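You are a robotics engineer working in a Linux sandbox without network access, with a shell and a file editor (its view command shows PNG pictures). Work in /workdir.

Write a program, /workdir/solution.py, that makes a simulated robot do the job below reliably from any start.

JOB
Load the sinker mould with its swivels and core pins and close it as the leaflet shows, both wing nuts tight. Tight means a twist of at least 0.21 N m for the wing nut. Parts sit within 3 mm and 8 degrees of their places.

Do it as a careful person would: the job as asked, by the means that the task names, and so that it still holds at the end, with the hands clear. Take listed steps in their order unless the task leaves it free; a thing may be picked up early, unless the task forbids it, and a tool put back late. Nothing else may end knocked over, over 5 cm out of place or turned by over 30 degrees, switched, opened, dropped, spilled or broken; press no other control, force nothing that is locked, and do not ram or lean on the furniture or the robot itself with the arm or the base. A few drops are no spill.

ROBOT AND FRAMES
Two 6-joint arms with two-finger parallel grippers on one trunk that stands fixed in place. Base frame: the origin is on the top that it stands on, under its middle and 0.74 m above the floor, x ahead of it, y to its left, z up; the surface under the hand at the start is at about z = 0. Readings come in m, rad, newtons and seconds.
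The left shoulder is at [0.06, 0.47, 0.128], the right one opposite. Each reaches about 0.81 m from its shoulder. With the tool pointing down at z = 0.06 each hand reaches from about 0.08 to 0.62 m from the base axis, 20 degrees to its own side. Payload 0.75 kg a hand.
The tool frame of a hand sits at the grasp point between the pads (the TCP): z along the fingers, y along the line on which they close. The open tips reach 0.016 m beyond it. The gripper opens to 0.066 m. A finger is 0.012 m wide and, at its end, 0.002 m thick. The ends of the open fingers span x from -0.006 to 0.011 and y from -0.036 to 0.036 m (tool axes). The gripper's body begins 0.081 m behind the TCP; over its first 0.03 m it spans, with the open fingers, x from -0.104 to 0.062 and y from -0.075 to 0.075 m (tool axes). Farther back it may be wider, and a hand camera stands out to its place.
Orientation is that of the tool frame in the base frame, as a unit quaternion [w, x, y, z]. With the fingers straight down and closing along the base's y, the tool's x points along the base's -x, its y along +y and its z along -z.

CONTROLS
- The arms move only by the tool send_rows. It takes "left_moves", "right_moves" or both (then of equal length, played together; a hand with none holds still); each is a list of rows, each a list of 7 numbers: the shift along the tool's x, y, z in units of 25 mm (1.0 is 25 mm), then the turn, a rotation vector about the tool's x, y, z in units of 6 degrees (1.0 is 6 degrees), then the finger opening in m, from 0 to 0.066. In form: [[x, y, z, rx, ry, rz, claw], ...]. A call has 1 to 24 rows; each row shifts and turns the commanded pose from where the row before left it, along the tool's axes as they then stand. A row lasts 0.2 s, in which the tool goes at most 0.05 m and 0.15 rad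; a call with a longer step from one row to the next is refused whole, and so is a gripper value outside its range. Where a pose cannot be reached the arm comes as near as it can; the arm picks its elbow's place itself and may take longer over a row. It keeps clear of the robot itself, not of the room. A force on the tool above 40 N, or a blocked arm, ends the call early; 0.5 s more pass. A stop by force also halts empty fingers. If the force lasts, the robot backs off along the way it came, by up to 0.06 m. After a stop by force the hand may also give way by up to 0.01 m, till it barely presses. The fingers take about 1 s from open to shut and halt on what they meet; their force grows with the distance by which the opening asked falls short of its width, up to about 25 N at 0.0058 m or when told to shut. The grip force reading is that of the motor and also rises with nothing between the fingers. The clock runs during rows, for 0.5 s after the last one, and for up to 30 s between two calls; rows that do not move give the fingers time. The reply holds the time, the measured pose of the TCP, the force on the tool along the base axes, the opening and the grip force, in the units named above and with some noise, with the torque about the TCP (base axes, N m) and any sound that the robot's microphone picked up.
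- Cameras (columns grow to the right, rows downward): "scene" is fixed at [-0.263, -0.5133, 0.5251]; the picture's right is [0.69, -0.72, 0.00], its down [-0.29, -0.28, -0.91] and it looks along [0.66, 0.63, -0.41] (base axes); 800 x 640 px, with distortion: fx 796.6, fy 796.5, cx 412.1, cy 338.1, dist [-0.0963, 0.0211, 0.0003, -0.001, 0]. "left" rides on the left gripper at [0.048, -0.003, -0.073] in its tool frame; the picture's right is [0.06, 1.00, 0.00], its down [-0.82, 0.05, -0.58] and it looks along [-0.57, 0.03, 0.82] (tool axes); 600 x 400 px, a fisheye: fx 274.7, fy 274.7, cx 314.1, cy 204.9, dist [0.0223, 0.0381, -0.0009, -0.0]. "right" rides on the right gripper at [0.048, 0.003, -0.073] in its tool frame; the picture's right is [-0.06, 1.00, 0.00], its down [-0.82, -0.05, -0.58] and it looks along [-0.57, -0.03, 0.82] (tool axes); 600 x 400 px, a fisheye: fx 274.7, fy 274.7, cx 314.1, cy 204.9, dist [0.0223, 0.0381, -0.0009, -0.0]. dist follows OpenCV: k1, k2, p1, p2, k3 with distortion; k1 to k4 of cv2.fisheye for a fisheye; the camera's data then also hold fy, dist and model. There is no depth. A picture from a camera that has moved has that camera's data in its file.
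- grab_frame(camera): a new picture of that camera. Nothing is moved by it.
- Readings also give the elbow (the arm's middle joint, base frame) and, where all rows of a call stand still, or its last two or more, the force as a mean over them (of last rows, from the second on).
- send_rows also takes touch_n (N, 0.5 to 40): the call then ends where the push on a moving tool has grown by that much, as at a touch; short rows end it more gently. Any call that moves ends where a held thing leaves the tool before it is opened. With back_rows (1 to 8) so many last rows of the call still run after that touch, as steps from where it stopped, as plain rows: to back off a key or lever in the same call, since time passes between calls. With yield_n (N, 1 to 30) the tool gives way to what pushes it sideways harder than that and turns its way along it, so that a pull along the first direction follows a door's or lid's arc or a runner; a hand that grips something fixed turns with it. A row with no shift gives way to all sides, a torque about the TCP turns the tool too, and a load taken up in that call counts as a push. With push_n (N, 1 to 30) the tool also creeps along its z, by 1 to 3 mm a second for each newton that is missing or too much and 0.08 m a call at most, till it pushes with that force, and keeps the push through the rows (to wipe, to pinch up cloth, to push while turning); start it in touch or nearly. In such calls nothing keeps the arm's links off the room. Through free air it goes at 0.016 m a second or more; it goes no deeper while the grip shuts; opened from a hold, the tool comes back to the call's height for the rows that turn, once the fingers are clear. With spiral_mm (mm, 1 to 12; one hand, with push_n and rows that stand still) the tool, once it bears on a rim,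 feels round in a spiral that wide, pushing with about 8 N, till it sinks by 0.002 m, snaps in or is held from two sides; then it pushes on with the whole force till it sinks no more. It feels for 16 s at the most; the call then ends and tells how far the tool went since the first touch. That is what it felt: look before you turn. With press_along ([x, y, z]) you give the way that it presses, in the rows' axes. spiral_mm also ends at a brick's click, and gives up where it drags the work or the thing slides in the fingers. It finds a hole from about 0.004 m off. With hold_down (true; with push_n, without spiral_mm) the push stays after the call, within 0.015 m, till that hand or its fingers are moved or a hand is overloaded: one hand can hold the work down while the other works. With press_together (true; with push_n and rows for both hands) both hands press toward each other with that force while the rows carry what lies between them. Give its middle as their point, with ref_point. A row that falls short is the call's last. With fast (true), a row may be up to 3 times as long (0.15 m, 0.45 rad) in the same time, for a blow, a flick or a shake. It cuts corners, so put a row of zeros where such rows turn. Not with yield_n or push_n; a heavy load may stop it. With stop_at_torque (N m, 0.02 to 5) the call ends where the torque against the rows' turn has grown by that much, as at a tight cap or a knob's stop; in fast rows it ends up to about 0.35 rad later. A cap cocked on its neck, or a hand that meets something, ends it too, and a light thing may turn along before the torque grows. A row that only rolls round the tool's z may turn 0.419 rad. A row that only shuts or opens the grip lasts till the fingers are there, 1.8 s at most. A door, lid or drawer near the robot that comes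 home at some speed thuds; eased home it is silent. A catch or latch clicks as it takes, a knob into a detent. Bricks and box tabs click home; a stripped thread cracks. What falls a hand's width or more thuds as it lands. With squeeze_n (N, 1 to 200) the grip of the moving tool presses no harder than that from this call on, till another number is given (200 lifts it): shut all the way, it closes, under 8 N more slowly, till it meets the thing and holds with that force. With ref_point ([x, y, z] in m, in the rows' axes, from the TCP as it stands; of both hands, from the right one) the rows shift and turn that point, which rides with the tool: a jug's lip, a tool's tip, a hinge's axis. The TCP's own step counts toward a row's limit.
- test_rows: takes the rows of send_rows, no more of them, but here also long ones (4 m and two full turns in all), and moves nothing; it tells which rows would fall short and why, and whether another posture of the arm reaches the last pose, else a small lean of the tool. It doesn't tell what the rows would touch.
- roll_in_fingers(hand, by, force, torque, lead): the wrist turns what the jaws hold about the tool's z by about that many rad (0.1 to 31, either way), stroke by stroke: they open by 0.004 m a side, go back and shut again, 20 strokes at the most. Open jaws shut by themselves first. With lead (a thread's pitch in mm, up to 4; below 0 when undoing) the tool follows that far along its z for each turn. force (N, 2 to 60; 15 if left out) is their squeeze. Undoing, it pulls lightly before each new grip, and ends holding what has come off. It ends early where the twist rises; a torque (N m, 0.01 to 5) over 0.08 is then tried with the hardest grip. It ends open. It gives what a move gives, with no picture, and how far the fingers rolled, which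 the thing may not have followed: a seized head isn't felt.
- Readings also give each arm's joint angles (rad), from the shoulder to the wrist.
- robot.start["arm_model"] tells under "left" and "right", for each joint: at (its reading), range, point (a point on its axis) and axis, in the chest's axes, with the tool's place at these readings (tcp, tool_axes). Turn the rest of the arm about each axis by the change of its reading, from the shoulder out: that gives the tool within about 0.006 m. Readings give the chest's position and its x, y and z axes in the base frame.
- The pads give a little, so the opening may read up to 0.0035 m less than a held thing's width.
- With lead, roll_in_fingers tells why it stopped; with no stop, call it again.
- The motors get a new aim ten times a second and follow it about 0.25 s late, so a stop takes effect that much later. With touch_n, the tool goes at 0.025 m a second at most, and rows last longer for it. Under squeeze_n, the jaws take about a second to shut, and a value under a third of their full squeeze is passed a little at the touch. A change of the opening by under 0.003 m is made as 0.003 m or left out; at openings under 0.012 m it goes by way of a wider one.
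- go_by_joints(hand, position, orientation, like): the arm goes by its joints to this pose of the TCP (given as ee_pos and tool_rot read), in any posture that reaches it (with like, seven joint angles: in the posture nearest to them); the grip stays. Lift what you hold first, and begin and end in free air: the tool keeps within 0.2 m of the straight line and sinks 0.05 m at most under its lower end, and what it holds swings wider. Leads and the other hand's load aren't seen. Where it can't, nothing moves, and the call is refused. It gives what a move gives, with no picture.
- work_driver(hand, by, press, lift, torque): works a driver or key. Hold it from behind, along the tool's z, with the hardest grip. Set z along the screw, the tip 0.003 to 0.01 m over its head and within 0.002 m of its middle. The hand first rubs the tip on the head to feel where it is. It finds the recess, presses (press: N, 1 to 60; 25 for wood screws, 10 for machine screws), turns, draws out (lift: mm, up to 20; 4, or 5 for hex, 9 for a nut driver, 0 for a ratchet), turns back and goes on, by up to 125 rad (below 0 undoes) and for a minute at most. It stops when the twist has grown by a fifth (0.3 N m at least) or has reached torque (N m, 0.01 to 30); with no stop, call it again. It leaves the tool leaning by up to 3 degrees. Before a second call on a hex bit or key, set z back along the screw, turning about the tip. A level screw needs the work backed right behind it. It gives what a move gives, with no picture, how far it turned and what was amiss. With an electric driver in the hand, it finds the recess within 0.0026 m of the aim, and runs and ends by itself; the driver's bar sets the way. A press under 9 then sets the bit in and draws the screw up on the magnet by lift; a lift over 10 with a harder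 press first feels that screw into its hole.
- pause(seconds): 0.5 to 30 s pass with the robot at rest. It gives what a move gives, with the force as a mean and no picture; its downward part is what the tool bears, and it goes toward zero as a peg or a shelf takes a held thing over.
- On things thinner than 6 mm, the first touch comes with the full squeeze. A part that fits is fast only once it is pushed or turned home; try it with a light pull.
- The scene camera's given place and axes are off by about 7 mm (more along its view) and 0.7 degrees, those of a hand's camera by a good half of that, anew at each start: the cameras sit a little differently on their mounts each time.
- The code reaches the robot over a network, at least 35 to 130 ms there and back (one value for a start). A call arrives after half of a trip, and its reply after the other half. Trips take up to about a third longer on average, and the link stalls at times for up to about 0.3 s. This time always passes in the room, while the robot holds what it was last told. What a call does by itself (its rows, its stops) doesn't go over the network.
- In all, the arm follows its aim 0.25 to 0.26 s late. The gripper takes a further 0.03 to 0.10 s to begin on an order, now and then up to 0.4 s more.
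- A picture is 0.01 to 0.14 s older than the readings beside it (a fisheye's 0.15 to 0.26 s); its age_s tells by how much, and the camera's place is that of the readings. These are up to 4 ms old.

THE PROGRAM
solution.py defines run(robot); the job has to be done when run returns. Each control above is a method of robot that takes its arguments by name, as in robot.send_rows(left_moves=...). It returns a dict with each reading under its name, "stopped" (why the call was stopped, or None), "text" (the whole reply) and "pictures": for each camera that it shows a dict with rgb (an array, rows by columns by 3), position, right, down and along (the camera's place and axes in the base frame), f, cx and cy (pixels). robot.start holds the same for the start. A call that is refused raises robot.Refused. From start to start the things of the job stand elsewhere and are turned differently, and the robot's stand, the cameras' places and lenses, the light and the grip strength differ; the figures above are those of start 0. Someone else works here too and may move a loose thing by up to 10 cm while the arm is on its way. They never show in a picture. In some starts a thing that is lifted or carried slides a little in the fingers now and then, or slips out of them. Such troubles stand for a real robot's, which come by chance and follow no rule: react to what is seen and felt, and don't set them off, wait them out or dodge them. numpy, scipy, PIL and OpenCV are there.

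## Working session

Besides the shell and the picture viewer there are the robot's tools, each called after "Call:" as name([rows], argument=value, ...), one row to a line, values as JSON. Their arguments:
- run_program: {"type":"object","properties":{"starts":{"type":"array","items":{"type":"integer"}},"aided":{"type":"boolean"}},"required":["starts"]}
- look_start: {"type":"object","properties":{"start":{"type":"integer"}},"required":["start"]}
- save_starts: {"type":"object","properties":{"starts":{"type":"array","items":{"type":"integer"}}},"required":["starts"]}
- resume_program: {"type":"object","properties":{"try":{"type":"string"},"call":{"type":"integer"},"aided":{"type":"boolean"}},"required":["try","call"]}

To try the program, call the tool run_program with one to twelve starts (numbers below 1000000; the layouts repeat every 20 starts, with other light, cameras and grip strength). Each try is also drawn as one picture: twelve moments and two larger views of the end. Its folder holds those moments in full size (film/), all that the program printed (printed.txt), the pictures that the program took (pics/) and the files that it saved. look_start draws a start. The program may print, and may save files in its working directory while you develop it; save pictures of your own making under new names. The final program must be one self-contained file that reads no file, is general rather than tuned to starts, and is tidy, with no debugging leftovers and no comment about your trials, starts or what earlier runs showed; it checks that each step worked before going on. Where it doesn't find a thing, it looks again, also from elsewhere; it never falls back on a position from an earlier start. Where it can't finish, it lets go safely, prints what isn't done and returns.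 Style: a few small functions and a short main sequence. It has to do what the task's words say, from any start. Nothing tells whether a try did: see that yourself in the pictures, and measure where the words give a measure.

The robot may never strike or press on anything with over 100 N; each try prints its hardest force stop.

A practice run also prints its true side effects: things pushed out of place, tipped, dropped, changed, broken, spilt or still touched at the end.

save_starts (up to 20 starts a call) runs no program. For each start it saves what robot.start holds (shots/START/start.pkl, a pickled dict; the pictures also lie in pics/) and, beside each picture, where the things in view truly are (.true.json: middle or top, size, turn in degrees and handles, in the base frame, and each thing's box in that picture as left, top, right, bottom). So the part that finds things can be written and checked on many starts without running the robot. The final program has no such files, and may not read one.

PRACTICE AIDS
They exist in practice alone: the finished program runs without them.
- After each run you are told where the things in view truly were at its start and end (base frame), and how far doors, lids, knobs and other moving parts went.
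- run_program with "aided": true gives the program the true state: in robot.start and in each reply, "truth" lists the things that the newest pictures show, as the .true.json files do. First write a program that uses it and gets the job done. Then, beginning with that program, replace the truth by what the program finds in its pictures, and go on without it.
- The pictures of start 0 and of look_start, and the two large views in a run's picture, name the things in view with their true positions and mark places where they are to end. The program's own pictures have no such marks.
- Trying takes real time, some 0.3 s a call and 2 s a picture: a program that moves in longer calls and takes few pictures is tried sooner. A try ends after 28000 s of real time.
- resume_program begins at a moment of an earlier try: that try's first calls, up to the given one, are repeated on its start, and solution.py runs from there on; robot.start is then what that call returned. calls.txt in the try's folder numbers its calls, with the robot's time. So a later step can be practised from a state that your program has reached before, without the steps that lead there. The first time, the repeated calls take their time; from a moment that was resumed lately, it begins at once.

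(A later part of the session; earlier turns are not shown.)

```bash
cd /workdir && wc -l src/*.py dev/*.py && cat build.py
```

```text
  163 src/10_geom.py
  122 src/20_shapes.py
   84 src/25_kinds.py
  185 src/30_vision.py
   57 src/35_terrain.py
   66 src/40_kinematics.py
   97 src/45_gauge.py
  127 src/50_arm.py
   68 src/55_route.py
   86 src/60_cell.py
   49 src/65_sight.py
   80 src/70_moves.py
   44 dev/ba.py
   48 dev/base0.py
   59 dev/dbg.py
   35 dev/fing.py
   23 dev/kin.py
   12 dev/m0.py
   61 dev/m1.py
   18 dev/mont.py
   21 dev/plantest.py
   19 dev/plot.py
   12 dev/servoplot.py
    7 dev/servostat.py
   22 dev/t1.py
   51 dev/tools.py
   16 dev/x1.py
   21 dev/x2.py
   26 dev/x3.py
   12 dev/x4.py
   15 dev/x5.py
   21 dev/x6.py
   42 dev/x7.py
   23 dev/x8.py
 1792 total
import sys,glob
parts=sorted(glob.glob('/workdir/src/*.py'))
out=''.join(open(p).read() for p in parts)
for a in sys.argv[1:]:
    out+='\n\n'+(a if '=' in a else open(f'/workdir/dev/{a}.py').read())
open('/workdir/solution.py','w').write(out)
compile(out,'solution.py','exec'); print(len(out.splitlines()),'lines')
```

```bash
cd /workdir && cat src/00*.py src/10_geom.py src/20_shapes.py src/25_kinds.py
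```

```text
from dataclasses import dataclass

import cv2
import numpy as np
from scipy.spatial import ConvexHull
from scipy.spatial.transform import Rotation

# ------------------------------------------------------------------ geometry
# Lengths are in mm and poses are 4 x 4 matrices throughout.

X, Y, Z = np.eye(3)


def unit(v):
    v = np.asarray(v, float)
    return v / (np.linalg.norm(v, axis=-1, keepdims=True) + 1e-12)


def pose(position=(0, 0, 0), axes=np.eye(3)):
    T = np.eye(4)
    T[:3, :3], T[:3, 3] = axes, position
    return T


def shift(x=0.0, y=0.0, z=0.0):
    return pose((x, y, z))


def turn(axis, degrees):
    return pose(axes=cv2.Rodrigues(unit(axis) * np.radians(degrees))[0])


def twist(v):
    """The pose that shifts by v[:3] and turns by the rotation vector v[3:]."""
    return pose(v[:3], cv2.Rodrigues(np.array(v[3:], float))[0])


def twists(vs):
    T = np.tile(np.eye(4), (len(vs), 1, 1))
    T[:, :3, :3], T[:, :3, 3] = Rotation.from_rotvec(vs[:, 3:]).as_matrix(), vs[:, :3]
    return T


def untwist(T):
    return np.r_[T[:3, 3], Rotation.from_matrix(T[:3, :3]).as_rotvec()]


def inv(T):
    return pose(-T[:3, :3].T @ T[:3, 3], T[:3, :3].T)


def apply(T, points):
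    return np.asarray(points, float) @ T[:3, :3].T + T[:3, 3]


def angle(a, b):
    return np.degrees(np.arccos(np.clip(unit(a) @ unit(b), -1, 1)))


def difference(A, B):
    """How far two poses are apart, in mm and in degrees."""
    v = untwist(inv(A) @ B)
    return np.linalg.norm(v[:3]), np.degrees(np.linalg.norm(v[3:]))


def across(axis):
    """Two unit vectors that make a right-handed frame with axis."""
    u = unit(np.cross(axis, X if abs(axis[0]) < 0.9 else Y))
    return u, np.cross(axis, u)


class Shape:
    """A rigid thing: convex solids that hide what is behind them, and the edges it shows."""

    SPACING = 1.5

    def __init__(self, axis=np.zeros(3)):
        self.axis = axis        # about which it looks the same all round, if it does
        self.hulls, self.skins, self.cones = [], [], []
        self.points, self.tangents = np.zeros((0, 3)), np.zeros((0, 3))

    def hull(self, corners):
        corners = np.asarray(corners, float)
        hull = ConvexHull(corners)
        planes = np.unique(hull.equations.round(6), axis=0)
        middle = (corners.min(0) + corners.max(0)) / 2
        self.hulls.append((planes, middle, np.linalg.norm(corners - middle, axis=1).max()))
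        pairs = np.unique(np.sort(hull.simplices[:, [[0, 1], [1, 2], [2, 0]]].reshape(-1, 2)), axis=0)
        self.skins.append(np.unique(np.vstack([np.linspace(a, b, 2 + int(np.linalg.norm(b - a) / 12))
                                               for a, b in corners[pairs]]), axis=0))
        return self

    def edge(self, points, tangents):
        self.points = np.vstack([self.points, points])
        self.tangents = np.vstack([self.tangents, np.broadcast_to(unit(tangents), np.shape(points))])

    def path(self, corners, closed=False):
        corners = np.asarray(corners, float)
        ends = np.roll(corners, -1, 0) if closed else corners[1:]
        for a, b in zip(corners, ends):
            length = np.linalg.norm(b - a)
            n = max(1, round(length / (self.SPACING + length / 150)))
            self.edge(a + np.outer((np.arange(n) + 0.5) / n, b - a), b - a)
        return self

    def ring(self, middle, radius, axis=Z):
        u, v = across(axis)
        a = np.linspace(0, 2 * np.pi, max(12, round(2 * np.pi * radius / self.SPACING)), False)[:, None]
        self.edge(np.asarray(middle) + radius * (np.cos(a) * u + np.sin(a) * v), np.cos(a) * v - np.sin(a) * u)
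        return self

    def box(self, xs, ys, zs, foot=True):
        low, high = ([(xs[i], ys[j], z) for i, j in ((0, 0), (1, 0), (1, 1), (0, 1))] for z in zs)
        self.path(high, closed=True)
        if foot:
            self.path(low, closed=True)
        for a, b in zip(low, high):
            self.path([a, b])
        return self.hull(low + high)

    def lathe(self, origin, axis, profile, rims=(0, -1)):
        """A convex solid of revolution; profile lists (place along the axis, radius)."""
        origin, (u, v) = np.asarray(origin, float), across(axis)
        a = np.linspace(0, 2 * np.pi, 14, False)[:, None]
        self.hull(np.vstack([origin + s * axis + r * (np.cos(a) * u + np.sin(a) * v) for s, r in profile]))
        for i in rims:
            self.ring(origin + profile[i][0] * axis, profile[i][1], axis)
        for (s0, r0), (s1, r1) in zip(profile, profile[1:]):
            n = max(1, round((s1 - s0) / self.SPACING))
            for k in (np.arange(n) + 0.5) / n:
                self.cones.append(np.r_[origin + (s0 + k * (s1 - s0)) * axis, axis,
                                        r0 + k * (r1 - r0), (r1 - r0) / (s1 - s0)])
        return self

    def edges(self, eye):
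        """Points and tangents of the sharp edges and of the round outlines seen from eye."""
        if not self.cones:
            return self.points, self.tangents
        cones = np.array(self.cones)
        middle, axis, radius, slope = cones[:, :3], cones[:, 3:6], cones[:, 6:7], cones[:, 7:]
        height = ((eye - middle) * axis).sum(1, keepdims=True)
        out = eye - middle - height * axis
        cos = (radius + slope * height) / (np.linalg.norm(out, axis=1, keepdims=True) + 1e-9)
        ok = np.abs(cos[:, 0]) < 0.98
        side = np.sqrt(np.clip(1 - cos ** 2, 0, 1)) * np.cross(axis, unit(out))
        normals = [cos * unit(out) + sign * side for sign in (1, -1)]
        return (np.vstack([self.points] + [(middle + radius * n)[ok] for n in normals]),
                np.vstack([self.tangents] + [unit(axis + slope * n)[ok] for n in normals]))

    def hides(self, eye, points, margin=-0.15):
        """Which points are hidden from eye by this shape, grown by margin."""
        rays = points - eye
        length = np.linalg.norm(rays, axis=1)
        hidden = np.zeros(len(points), bool)
        for planes, middle, radius in self.hulls:
            along = rays @ (middle - eye) / length
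            reach = radius + max(margin, 0)
            near = np.flatnonzero(((middle - eye) @ (middle - eye) - along ** 2 < reach ** 2) & ~hidden)
            rate = rays[near] @ planes[:, :3].T
            t = (margin - planes[:, 3] - planes[:, :3] @ eye) / np.where(rate == 0, 1e-9, rate)
            enter = np.where(rate < 0, t, 0).max(1)
            hidden[near] = np.maximum(enter, 0) < np.minimum(np.where(rate >= 0, t, 1).min(1), 1)
        return hidden


# -------------------------------------------------------------------- shapes
# The board's frame has its origin on the table under the board's middle, x away from the robot.
# The lower half's frame is the board's when it sits in its stops; the other parts have their own.

BOARD_TOP, PARTING, STUD_TOP = 18.0, 38.0, 80.0
STUD_X, DOWEL_X, END_Y = 42.0, 67.0, 98.0
CAVITIES = (70.0, 42.0, 14.0)
RESTS = (165.0, 210.0, 255.0)
SIDES = (1, -1)


def make_board():
    s = Shape().box((-150, 150), (-380, 380), (0, 18))
    for xs in ((-25.3, -13.9), (79.7, 91.5)):
        s.box(xs, (-24.8, 24.8), (18, 26))
        for side in SIDES:
            s.ring((np.mean(xs), 16 * side, 26), 2.9)
    for side in SIDES:
        s.box((8.2, 58), (112.9 * side, 124.3 * side), (18, 26))
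        s.ring((17, 118.6 * side, 26), 2.9).ring((49, 118.6 * side, 26), 2.9)
        s.box((81, 109), (-259.6 + 70 * side, -250.4 + 70 * side), (18, 26))
        s.ring((85, 310 + 20 * side, 30), 5.3)
        for y in RESTS:
            s.box((-85 + 10.7 * side, -85 + 22.5 * side), (y - 8.8, y + 8.8), (18, 28.8))
            s.box((-84, -36), (2.3 * side - y, 4.5 * side - y), (28, 32.2), foot=False)
    for y in RESTS:
        s.box((-84, -36), (-y - 8.3, -y + 8.3), (18, 28))
    return s.box((72, 98), (272.5, 347.5), (18, 30))


def make_leaflet(half_width=210):
    """Origin: in the middle of its foot."""
    face = [(0, -half_width, 1), (0, half_width, 1), (154, half_width, 266), (154, -half_width, 266)]
    return Shape().path(face, closed=True).hull(face + [(190, y, 0) for y in (-half_width, half_width)])


def make_lower():
    s = Shape().box((20.9, 78.7), (-112, 112), (18, PARTING), foot=False).box((-13, 20.9), (-112, 112), (18, 24))
    pocket = ((20.9, 6.3), (33.5, 6.3), (33.5, 2.5), (58, 8.1), (67.1, 6.9), (71.4, 2.9), (71.4, 0))
    groove = ((20.9, 2.2), (34.9, 2.2), (39, 5.9), (48, 8.4), (57.6, 5.9), (61.7, 2.2), (75, 2.2))
    for side in SIDES:
        s.lathe((STUD_X, END_Y * side, 0), Z, [(PARTING, 2.9), (STUD_TOP - 0.4, 2.9)])
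        s.ring((DOWEL_X, END_Y * side, PARTING), 4.45)
        for y in CAVITIES:
            s.box((-12.8, 2.6), (y + 7.3 * side, y + 8.8 * side), (24, 38.5))
            s.path([(x, y + w * side, PARTING) for x, w in pocket])
            s.path([(x, w * side - y, PARTING) for x, w in groove])
    for y in CAVITIES:
        s.box((-12.8, 2.6), (y - 7.3, y + 7.3), (24, 34.4), foot=False)
    return s


def make_upper():
    """Origin: on its underside, midway between the stud holes."""
    s = Shape().box((-20.9, 36.8), (-112, 112), (0.3, 14)).lathe((26, 0, 0), Z, [(14, 8.8), (41.3, 8.8)])
    for side in SIDES:
        s.ring((0, END_Y * side, 14), 3.45).ring((DOWEL_X - STUD_X, END_Y * side, 14), 4.2)
        for y in CAVITIES:
            s.ring((0, y * side, 14), 2.1)
    return s


def make_plate():
    """Origin: in the middle of its underside."""
    s = Shape().box((-13, 13), (-112, 112), (0.3, 8))
    for side in SIDES:
        s.ring((0, END_Y * side, 8), 3.4)
        for y in CAVITIES:
            s.ring((0, y * side, 8), 8.2)
    return s


def make_dowel():
    return Shape(Z).lathe((0, 0, 0), Z, [(-13.3, 3.3), (-12.5, 4), (12.5, 4), (13.3, 3.3)])


def make_swivel():
    """Origin: in its middle, with x through both rings and z square to them."""
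    s = Shape().lathe((0, 0, 0), X, [(-8.1, 2), (-4.5, 4.7), (4.5, 4.7), (8.1, 2)], rims=())
    for side in SIDES:
        s.ring((15 * side, 0, 0), 5.3).ring((15 * side, 0, 0), 3.7)
    return s


def make_pin():
    """Origin: in the middle of the handle, with x toward the rod's end."""
    s = Shape(X).lathe((0, 0, 0), X, [(-10.7, 5.8), (10.7, 5.8)])
    return s.lathe((0, 0, 0), X, [(10.7, 1.8), (65, 1.8)], rims=(-1,))


def make_nut():
    """Origin: in the middle of its foot, with x along the wings."""
    s = Shape().lathe((0, 0, 0), Z, [(0, 6.7), (9, 5.3)]).ring((0, 0, 0), 3.5).ring((0, 0, 9), 3.1)
    wing = ((6.7, 1.1), (11.8, 3.4), (15.3, 13.1), (14.6, 15.4), (12.4, 16.5), (9.8, 16.5), (5.2, 8.8))
    for side in SIDES:
        faces = [[(x * side, y, z) for x, z in wing] for y in (-1.2, 1.2)]
        s.path(faces[0]).path(faces[1]).hull(faces[0] + faces[1])
    return s


def make_collar():
    return Shape(Z).lathe((0, 0, 0), Z, [(-4.5, 7.7), (4.5, 7.7)]).ring((0, 0, -4.5), 3.6).ring((0, 0, 4.5), 3.6)


def make_finger(side):
    """One finger in the tool's frame, at an opening of zero."""
    m = np.array([1, side, 1])
    s = Shape().path(m * [(8.3, 0, 14.6), (-1.1, 0, 14.6), (-21.5, 5.72, -40.4)])
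    s.path(m * [(8.3, 2, 14.6), (17, 20.9, -28.4)])
    s.hull(m * [(8.3, 0, 14.6), (-1.1, 0, 14.6), (8.3, 2, 14.6), (-1.1, 2, 14.6),
                (-27.5, 7.4, -56.5), (-27.5, 33, -56.5), (19.2, 5.7, -40.5), (19.2, 26.2, -40.5)])
    s.hull(m * [(10.5 + 12 * np.cos(a), y, -48.5 + 12 * np.sin(a)) for a in np.arange(0, 6.2, 0.52) for y in (6.5, 33)])
    return s.hull(m * [(x, y, z) for x in (-30, 12) for y in (6.5, 42) for z in (-56, -80)])


FINGERS = {side: make_finger(side) for side in SIDES}


def fingers_at(tool, opening):
    return [(FINGERS[side], tool @ shift(y=side * opening / 2)) for side in SIDES]


# --------------------------------------------------------------------- parts

PAD_X, TIP_Z = 3.4, 14.6
STAY = np.eye(4)


def pinch(point, closing, approach, depth):
    """The tool pose that has point between its pads, depth mm back from their tips."""
    return pose(point, np.c_[np.cross(closing, approach), closing, approach]) @ shift(-PAD_X, 0, depth - TIP_Z)


def pinches(point, closing, depth, pitches, rolls=(0,), sides=SIDES):
    """Grasps at point from above, pitched about the closing line and rolled about the line across it."""
    grasps = []
    for roll in rolls:
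        for pitch in pitches:
            R = (turn(np.cross(closing, -Z), roll) @ turn(closing, pitch))[:3, :3]
            grasps += [pinch(point, side * R @ closing, -R @ Z, depth) for side in sides]
    return grasps


def turns(axis, count):
    return [turn(axis, 360 * k / count) for k in range(count)]


def products(first, second):
    return [A @ B for A in first for B in second]


@dataclass(eq=False)
class Kind:
    name: str
    shape: Shape
    width: float        # between the pads
    grasps: list        # tool poses in the part's frame
    alike: list         # motions that leave the part looking the same
    rests: list         # its poses on a level surface through the origin, the usual one first
    entry: float        # how far above its goal it can first meet the mould
    weight: float = 0.0


@dataclass(eq=False)
class Part:
    kind: Kind
    pose: np.ndarray            # None while its place is not known
    goal: np.ndarray
    fitted: bool = False

    @property
    def thing(self):
        return self.kind.shape, self.pose


DOWEL = Kind("dowel", make_dowel(), 8.0, pinches((0, 0, 8.5), Y, 4.5, range(-40, 11, 5), sides=(1,)),
             products(turns(Z, 24), turns(X, 2)), [shift(z=13.3), shift(z=4) @ turn(Y, 90)], 13.6)
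SWIVEL = Kind("swivel", make_swivel(), 9.5, pinches((0, 0, 0), Y, 4, (0, 10, 20, 30), (-20, -10, 0, 10, 20)),
              products(turns(Z, 2), turns(X, 2)), [shift(z=4.7)], 2.5)
PIN = Kind("core pin", make_pin(), 12.0, pinches((2, 0, 0), Y, 4, (-30, -15, 0, 15, 30)), turns(X, 36),
           [shift(z=5.8)], 2.5)
UPPER = Kind("upper half", make_upper(), 17.6,
             products([shift(x=26) @ T for T in turns(Z, 24)], pinches((0, 0, 30), Y, 9, (0, 10, 20, 30))),
             [STAY], [STAY], 42, weight=4.0)
PLATE = Kind("sprue plate", make_plate(), 26.0,
             [G for y in (9, 12, 15, 20) for pitch in range(-40, 41, 10)
              for G in pinches((0, y, 4.5 + abs(pitch) / 20), X, 3.2, [pitch])],
             turns(Z, 2), [STAY], 28, weight=1.5)
COLLAR = Kind("collar", make_collar(), 15.6, pinches((0, 0, 0.8), Y, 3.5, range(0, 51, 10)),
              products(turns(Z, 24), turns(X, 2)), [shift(z=4.5), shift(z=7.7) @ turn(Y, 90)], 20)
NUT = Kind("wing nut", make_nut(), 30.6, pinches((0, 0, 13.3), X, 3, range(0, 181, 6)), turns(Z, 2),
           [STAY, shift(z=9.0) @ turn(X, 118), shift(z=6.7) @ turn(X, 98)], 11)


def make_parts():
    """The parts in the leaflet's order, at their places on the board, each with its goal."""
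    studs = [(STUD_X, END_Y * side) for side in SIDES]
    return ([Part(DOWEL, shift(85, 310 + 20 * side, 34.5), shift(DOWEL_X, END_Y * side, 37.7)) for side in (-1, 1)]
            + [Part(SWIVEL, shift(-85, y, 30.3), shift(11.7, goal, 36.5)) for y, goal in zip(RESTS, CAVITIES[::-1])]
            + [Part(PIN, shift(-98.2, -y, 31.3), shift(8.8, -goal, 37.5)) for y, goal in zip(RESTS, CAVITIES[::-1])]
            + [Part(UPPER, shift(2, 255, 26), shift(STUD_X, 0, PARTING)),
               Part(PLATE, shift(95, -255, 26), shift(STUD_X, 0, 52))]
            + [Part(COLLAR, None, shift(*stud, 64.5)) for stud in studs]
            + [Part(NUT, None, shift(*stud, 69)) for stud in studs])cat: 'src/00*.py': No such file or directory
```

```bash
cd /workdir && cat src/30_vision.py src/35_terrain.py
```

```text
# -------------------------------------------------------------------- vision

CHANNELS = np.array([[0.33, 0.9, -0.6], [0.34, 0, 1.2], [0.33, -0.9, -0.6]], np.float32)


class Picture:
    """One camera picture with its lens, prepared for finding edges."""

    def __init__(self, shot):
        self.rgb = np.asarray(shot["rgb"], np.uint8)
        self.size = np.array(self.rgb.shape[1::-1])
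        self.focal = np.array([shot["f"], shot.get("fy", shot["f"])])
        self.centre = np.array([shot["cx"], shot["cy"]]) - 0.5
        self.dist = np.asarray(shot.get("dist", np.zeros(5)), float)
        self.fisheye = shot.get("model") == "fisheye"
        axes = Rotation.from_matrix(np.c_[shot["right"], shot["down"], shot["along"]]).as_matrix()
        self.told = pose(1000 * np.asarray(shot["position"]), axes)
        self.camera = self.told
        self.screens = []
        column, row = np.meshgrid(*map(np.arange, self.size))
        off_axis = np.hypot((column - self.centre[0]) / self.focal[0], (row - self.centre[1]) / self.focal[1])
        self.frame = np.pad((off_axis < 1.08)[6:-6, 6:-6], 6).astype(np.uint8)
        self.clear = self.frame
        self.light = cv2.GaussianBlur(self.rgb.mean(2, dtype=np.float32), (0, 0), 3) + 12
        self.gradients = {}

    def to_pixels(self, points):
        """Pixels of points that are given in the camera's own frame."""
        if self.fisheye:
            r = np.hypot(points[..., 0], points[..., 1]) + 1e-9
            a = np.arctan2(r, points[..., 2])
            scale = a * np.polyval(np.r_[self.dist[3::-1], 1], a * a) / r
        else:
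            depth = np.maximum(points[..., 2], 1e-3)
            r2 = np.minimum((points[..., 0] ** 2 + points[..., 1] ** 2) / depth ** 2, 2)
            scale = (1 + r2 * (self.dist[0] + r2 * self.dist[1])) / depth
        return points[..., :2] * scale[..., None] * self.focal + self.centre

    def project(self, points):
        return self.to_pixels(apply(inv(self.camera), points))

    def rays(self, pixels):
        """Directions, in the frame that the camera is placed in, of the rays through pixels."""
        lens = np.array([[self.focal[0], 0, self.centre[0]], [0, self.focal[1], self.centre[1]], [0, 0, 1]])
        flat = np.asarray(pixels, float).reshape(-1, 1, 2)
        flat = (cv2.fisheye.undistortPoints(flat, lens, self.dist[:4]) if self.fisheye
                else cv2.undistortPoints(flat, lens, self.dist))[:, 0]
        return unit(np.c_[flat, np.ones(len(flat))]) @ self.camera[:3, :3].T

    def on_level(self, pixels, z):
        rays, eye = self.rays(pixels), self.camera[:3, 3]
        return eye + rays * (z - eye[2]) / rays[:, 2:]

    def cover(self, things, grown=3):
        """The pixels that the (shape, pose) pairs in things take up."""
        mask = np.zeros_like(self.frame)
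        for shape, T in things:
            for skin in shape.skins:
                local = apply(inv(self.camera) @ T, skin)
                local = local[local[:, 2] > 0.15 * np.hypot(local[:, 0], local[:, 1])]
                if len(local) > 2:
                    cv2.fillConvexPoly(mask, cv2.convexHull(self.to_pixels(local).round().astype(np.int32)), 1)
        return cv2.dilate(mask, np.ones((2 * grown + 1,) * 2, np.uint8))

    def screen(self, things):
        """Notes what rides with the camera and blocks its view."""
        self.screens = [(shape, inv(self.camera) @ T) for shape, T in things]
        self.clear = self.frame & ~self.cover(things)

    def gradient(self, blur):
        """Gradients along columns and rows of the brightness and of two colour channels."""
        if blur not in self.gradients:
            mixed = cv2.GaussianBlur(self.rgb.astype(np.float32) @ CHANNELS, (0, 0), blur)
            mixed[..., 1:] = cv2.GaussianBlur(mixed[..., 1:], (0, 0), 0.6)
            self.gradients[blur] = [cv2.Sobel(mixed, -1, *d, scale=np.hypot(blur, 1) / 8) for d in ((1, 0), (0, 1))]
        return self.gradients[blur]

    def contrast(self, pixels, normals, blur, lit_at=None):
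        """How clearly an edge with these normals runs through these pixels, from 0 to 1."""
        gx, gy = (sample(g, pixels) for g in self.gradient(blur))
        nx, ny = normals[..., :1], normals[..., 1:]
        over = np.linalg.norm(gx * nx + gy * ny, axis=-1)
        along = np.linalg.norm(gy * nx - gx * ny, axis=-1)
        light = sample(self.light, pixels if lit_at is None else lit_at)
        strength = np.maximum((over - 0.7 * along) / light - 0.008, 0)
        return strength / (strength + 0.05)


def sample(image, pixels):
    if pixels.size == 0:
        return np.zeros(pixels.shape[:-1] + image.shape[2:], image.dtype)
    spots = pixels.reshape(-1, pixels.shape[-2], 2).astype(np.float32)
    values = cv2.remap(image, spots, None, cv2.INTER_LINEAR, borderMode=cv2.BORDER_REPLICATE)
    return values.reshape(pixels.shape[:-1] + image.shape[2:])


def visible_edges(picture, things, others=(), mask=None):
    """Edge points and tangents of the (shape, pose) pairs in things that show within mask, past the others."""
    eye, points, tangents = picture.camera[:3, 3], [], []
    for shape, T in things:
        p, t = shape.edges(apply(inv(T), eye))
        points.append(apply(T, p))
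        tangents.append(t @ T[:3, :3].T)
    points, tangents = np.vstack(points), np.vstack(tangents)
    pixels = picture.project(points)
    side_on = np.abs((unit(points - eye) * tangents).sum(1)) < 0.97
    keep = np.flatnonzero((sample(picture.clear if mask is None else mask, pixels) > 0) & side_on)
    for group, grown in ((others, 0.3), (things, -0.15)):
        for shape, T in group:
            keep = keep[~shape.hides(apply(inv(T), eye), apply(inv(T), points[keep]), grown)]
    heading = picture.project(points[keep] + 0.1 * tangents[keep]) - pixels[keep]
    cells = np.c_[pixels[keep] // 3, np.arctan2(heading[:, 1], heading[:, 0]) % np.pi // 0.8]
    keep = keep[np.unique(cells, axis=0, return_index=True)[1]]
    return points[keep], tangents[keep]


def image_edges(picture, points, tangents):
    """Pixels and unit normals of edge points that are given in the camera's frame."""
    pixels = picture.to_pixels(points)
    heading = unit(picture.to_pixels(points + 0.1 * tangents) - pixels)
    return pixels, heading[..., ::-1] * (-1, 1)


def edge_score(picture, points, tangents, motions, blur, mask):
    """Mean contrast under the edge points for each of several motions of them."""
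    scores = []
    for chunk in np.array_split(inv(picture.camera) @ np.asarray(motions), len(motions) // 200 + 1):
        turned = chunk[:, :3, :3].transpose(0, 2, 1)
        pixels, normals = image_edges(picture, points @ turned + chunk[:, None, :3, 3], tangents @ turned)
        scores.append((picture.contrast(pixels, normals, blur) * sample(mask, pixels)).mean(1))
    return np.concatenate(scores)


def edge_offsets(picture, pixels, normals, reach):
    """For each edge point the offset along its normal to the likeliest edge, and its contrast."""
    steps = np.arange(-np.ceil(reach) - 1, np.ceil(reach) + 1.1, 0.5)
    profile = picture.contrast(pixels[:, None] + steps[:, None] * normals[:, None], normals[:, None],
                               0.7 if reach < 4 else 1.2, pixels[:, None])
    before, here, after = profile[:, :-2], profile[:, 1:-1], profile[:, 2:]
    peaks = np.where((here >= before) & (here > after), here, 0)
    best = (peaks * np.exp(-(steps[1:-1] / reach) ** 2)).argmax(1)[:, None]
    wide = np.pad(profile, ((0, 0), (1, 1)), mode="edge")
    b, h, a = (np.take_along_axis(wide, best + k, 1)[:, 0] for k in (0, 2, 4))
    fine = np.clip((b - a) / np.minimum(2 * (b - 2 * h + a), -1e-6), -0.5, 0.5)
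    return steps[best[:, 0] + 1] + fine, np.take_along_axis(peaks, best, 1)[:, 0]


def edge_equations(picture, points, tangents, frame, reach):
    """Normal equations for the twist, taken in frame, that lays the points on the picture's edges.

    Also gives the share of the points that lie on an edge, in the direction where it is least.
    """
    if len(points) == 0:
        return np.zeros((6, 6)), np.zeros(6), 0.0
    to_camera = inv(picture.camera)
    local = apply(to_camera, points)
    pixels, normals = image_edges(picture, local, tangents @ to_camera[:3, :3].T)
    offsets, strength = edge_offsets(picture, pixels, normals, reach)
    weights = strength * np.clip(1 - (offsets / (1.2 * reach)) ** 2, 0, 1) ** 2 / max(1.0, reach / 1.5) ** 2
    axes = (to_camera @ frame)[:3, :3]
    slope = np.stack([((picture.to_pixels(local + 0.01 * a) - pixels) * normals).sum(1) / 0.01 for a in axes.T], 1)
    J = np.c_[slope, np.cross(apply(inv(frame), points), slope)]
    matched = normals[(strength > 0.2) & (np.abs(offsets) < 1.2)]
    shares = np.linalg.eigvals(np.linalg.solve(normals.T @ normals + np.eye(2), matched.T @ matched)).real
    return (J.T * weights) @ J, (J.T * weights) @ offsets, shares.min()


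def fit_edges(views, start, sigma, reaches=(6, 4, 3, 2, 1.5, 1.5), prior=None):
    """Refines the pose of a thing on its edges.

    views lists (picture, points, tangents) with the edges in the thing's frame; sigma gives how far
    (mm along and degrees about the thing's axes) it may be from prior. Returns the pose, the share
    of the points that lie on an edge, and the pose's information matrix.
    """
    T, prior = start, start if prior is None else prior
    stiffness = np.diag(1 / np.r_[sigma[:3], np.radians(sigma[3:])] ** 2)
    for reach in reaches:
        H, g, matched = stiffness.copy(), stiffness @ untwist(inv(T) @ prior), 0
        for picture, points, tangents in views:
            dH, dg, share = edge_equations(picture, apply(T, points), tangents @ T[:3, :3].T, T, reach)
            H, g, matched = H + dH, g + dg, matched + share * len(points)
        T = T @ twist(np.linalg.solve(H, g))
    return T, matched / max(1, sum(len(view[1]) for view in views)), H


# ------------------------------------------------------------------- terrain

class Terrain:
    """A height map of the table, one cell to the mm, and copies of it grown by several margins."""

    CORNER, CELLS = np.array([-460, -760]), (860, 1520)
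    MARGINS = (0, 1, 2, 4, 7, 12, 20)

    def __init__(self, things):
        heights = np.zeros(self.CELLS, np.float32)
        for shape, T in things:
            for (planes, _, _), skin in zip(shape.hulls, shape.skins):
                self.raise_to(heights, planes @ inv(T), apply(T, skin))
        self.heights = heights
        self.grown = np.array([cv2.dilate(heights, np.ones((2 * m + 1,) * 2, np.uint8)) + m for m in self.MARGINS])

    def raise_to(self, heights, planes, skin):
        low, high = self.cell(skin.min(0)), self.cell(skin.max(0)) + 1
        cells = np.stack(np.meshgrid(*map(np.arange, low, high), indexing="ij"), -1) + self.CORNER
        room = 0.2 - cells @ planes[:, :2].T - planes[:, 3]
        slope = np.where(np.abs(planes[:, 2]) < 1e-4, 1e-4, planes[:, 2])
        top, bottom = (room / slope)[..., slope > 0].min(-1), (room / slope)[..., slope < 0].max(-1)
        window = heights[low[0]:high[0], low[1]:high[1]]
        np.maximum(window, np.where(top > bottom, top - 0.2, 0), out=window)

    def cell(self, points):
        return np.clip(np.rint(points[..., :2] - self.CORNER).astype(int), 0, np.subtract(self.CELLS, 1))

    def height(self, points):
        return self.heights[tuple(np.moveaxis(self.cell(points), -1, 0))]

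    def is_bare(self, points):
        """Whether nothing stands on the board under or near these points."""
        i, j = self.cell(points).T
        return self.grown[5, i, j].max() < BOARD_TOP + self.MARGINS[5] + 1 and self.heights[i, j].min() > 1

    def crowding(self, points, levels):
        """How deep the points reach into the margins of these levels, at worst, for each set of points."""
        i, j = np.moveaxis(self.cell(points), -1, 0)
        return np.maximum(self.grown[np.minimum(levels, len(self.MARGINS) - 1), i, j] - points[..., 2], 0).max(-1)


def hand_points(opening):
    """Points on the hand's outside in the tool's frame, and the level of margin that each needs."""
    points, levels = [], []
    for back, level in ((0, 0), (2, 0), (5, 0), (9, 1), (14, 1), (20, 2), (28, 2), (37, 2), (48, 3), (60, 3), (75, 3)):
        xs = np.linspace(-1.1 - 0.37 * min(back, 75), min(8.3 + 0.21 * back, 22), 4 + back // 8)
        for y in np.linspace(0.1 * back, 2 + 0.46 * back, 2 + back // 14):
            points += [(x, side * (y + opening / 2), TIP_Z - back) for x in xs for side in SIDES]
        levels += [level] * (len(points) - len(levels))
    points += [(x, y, -81) for x in np.linspace(-40, 62, 9) for y in np.linspace(-75, 75, 12)]
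    points += [(x, y, -86) for x in np.linspace(-104, -50, 5) for y in np.linspace(-40, 40, 7)]
    points += [(x, y, -115) for x in (-104, -20, 62) for y in (-45, 0, 45)]
    points += [(45 * np.cos(a), 45 * np.sin(a), z) for a in np.arange(8) * np.pi / 4 for z in (-150, -200, -230)]
    return np.array(points), np.array(levels + [3] * (len(points) - len(levels)))
```

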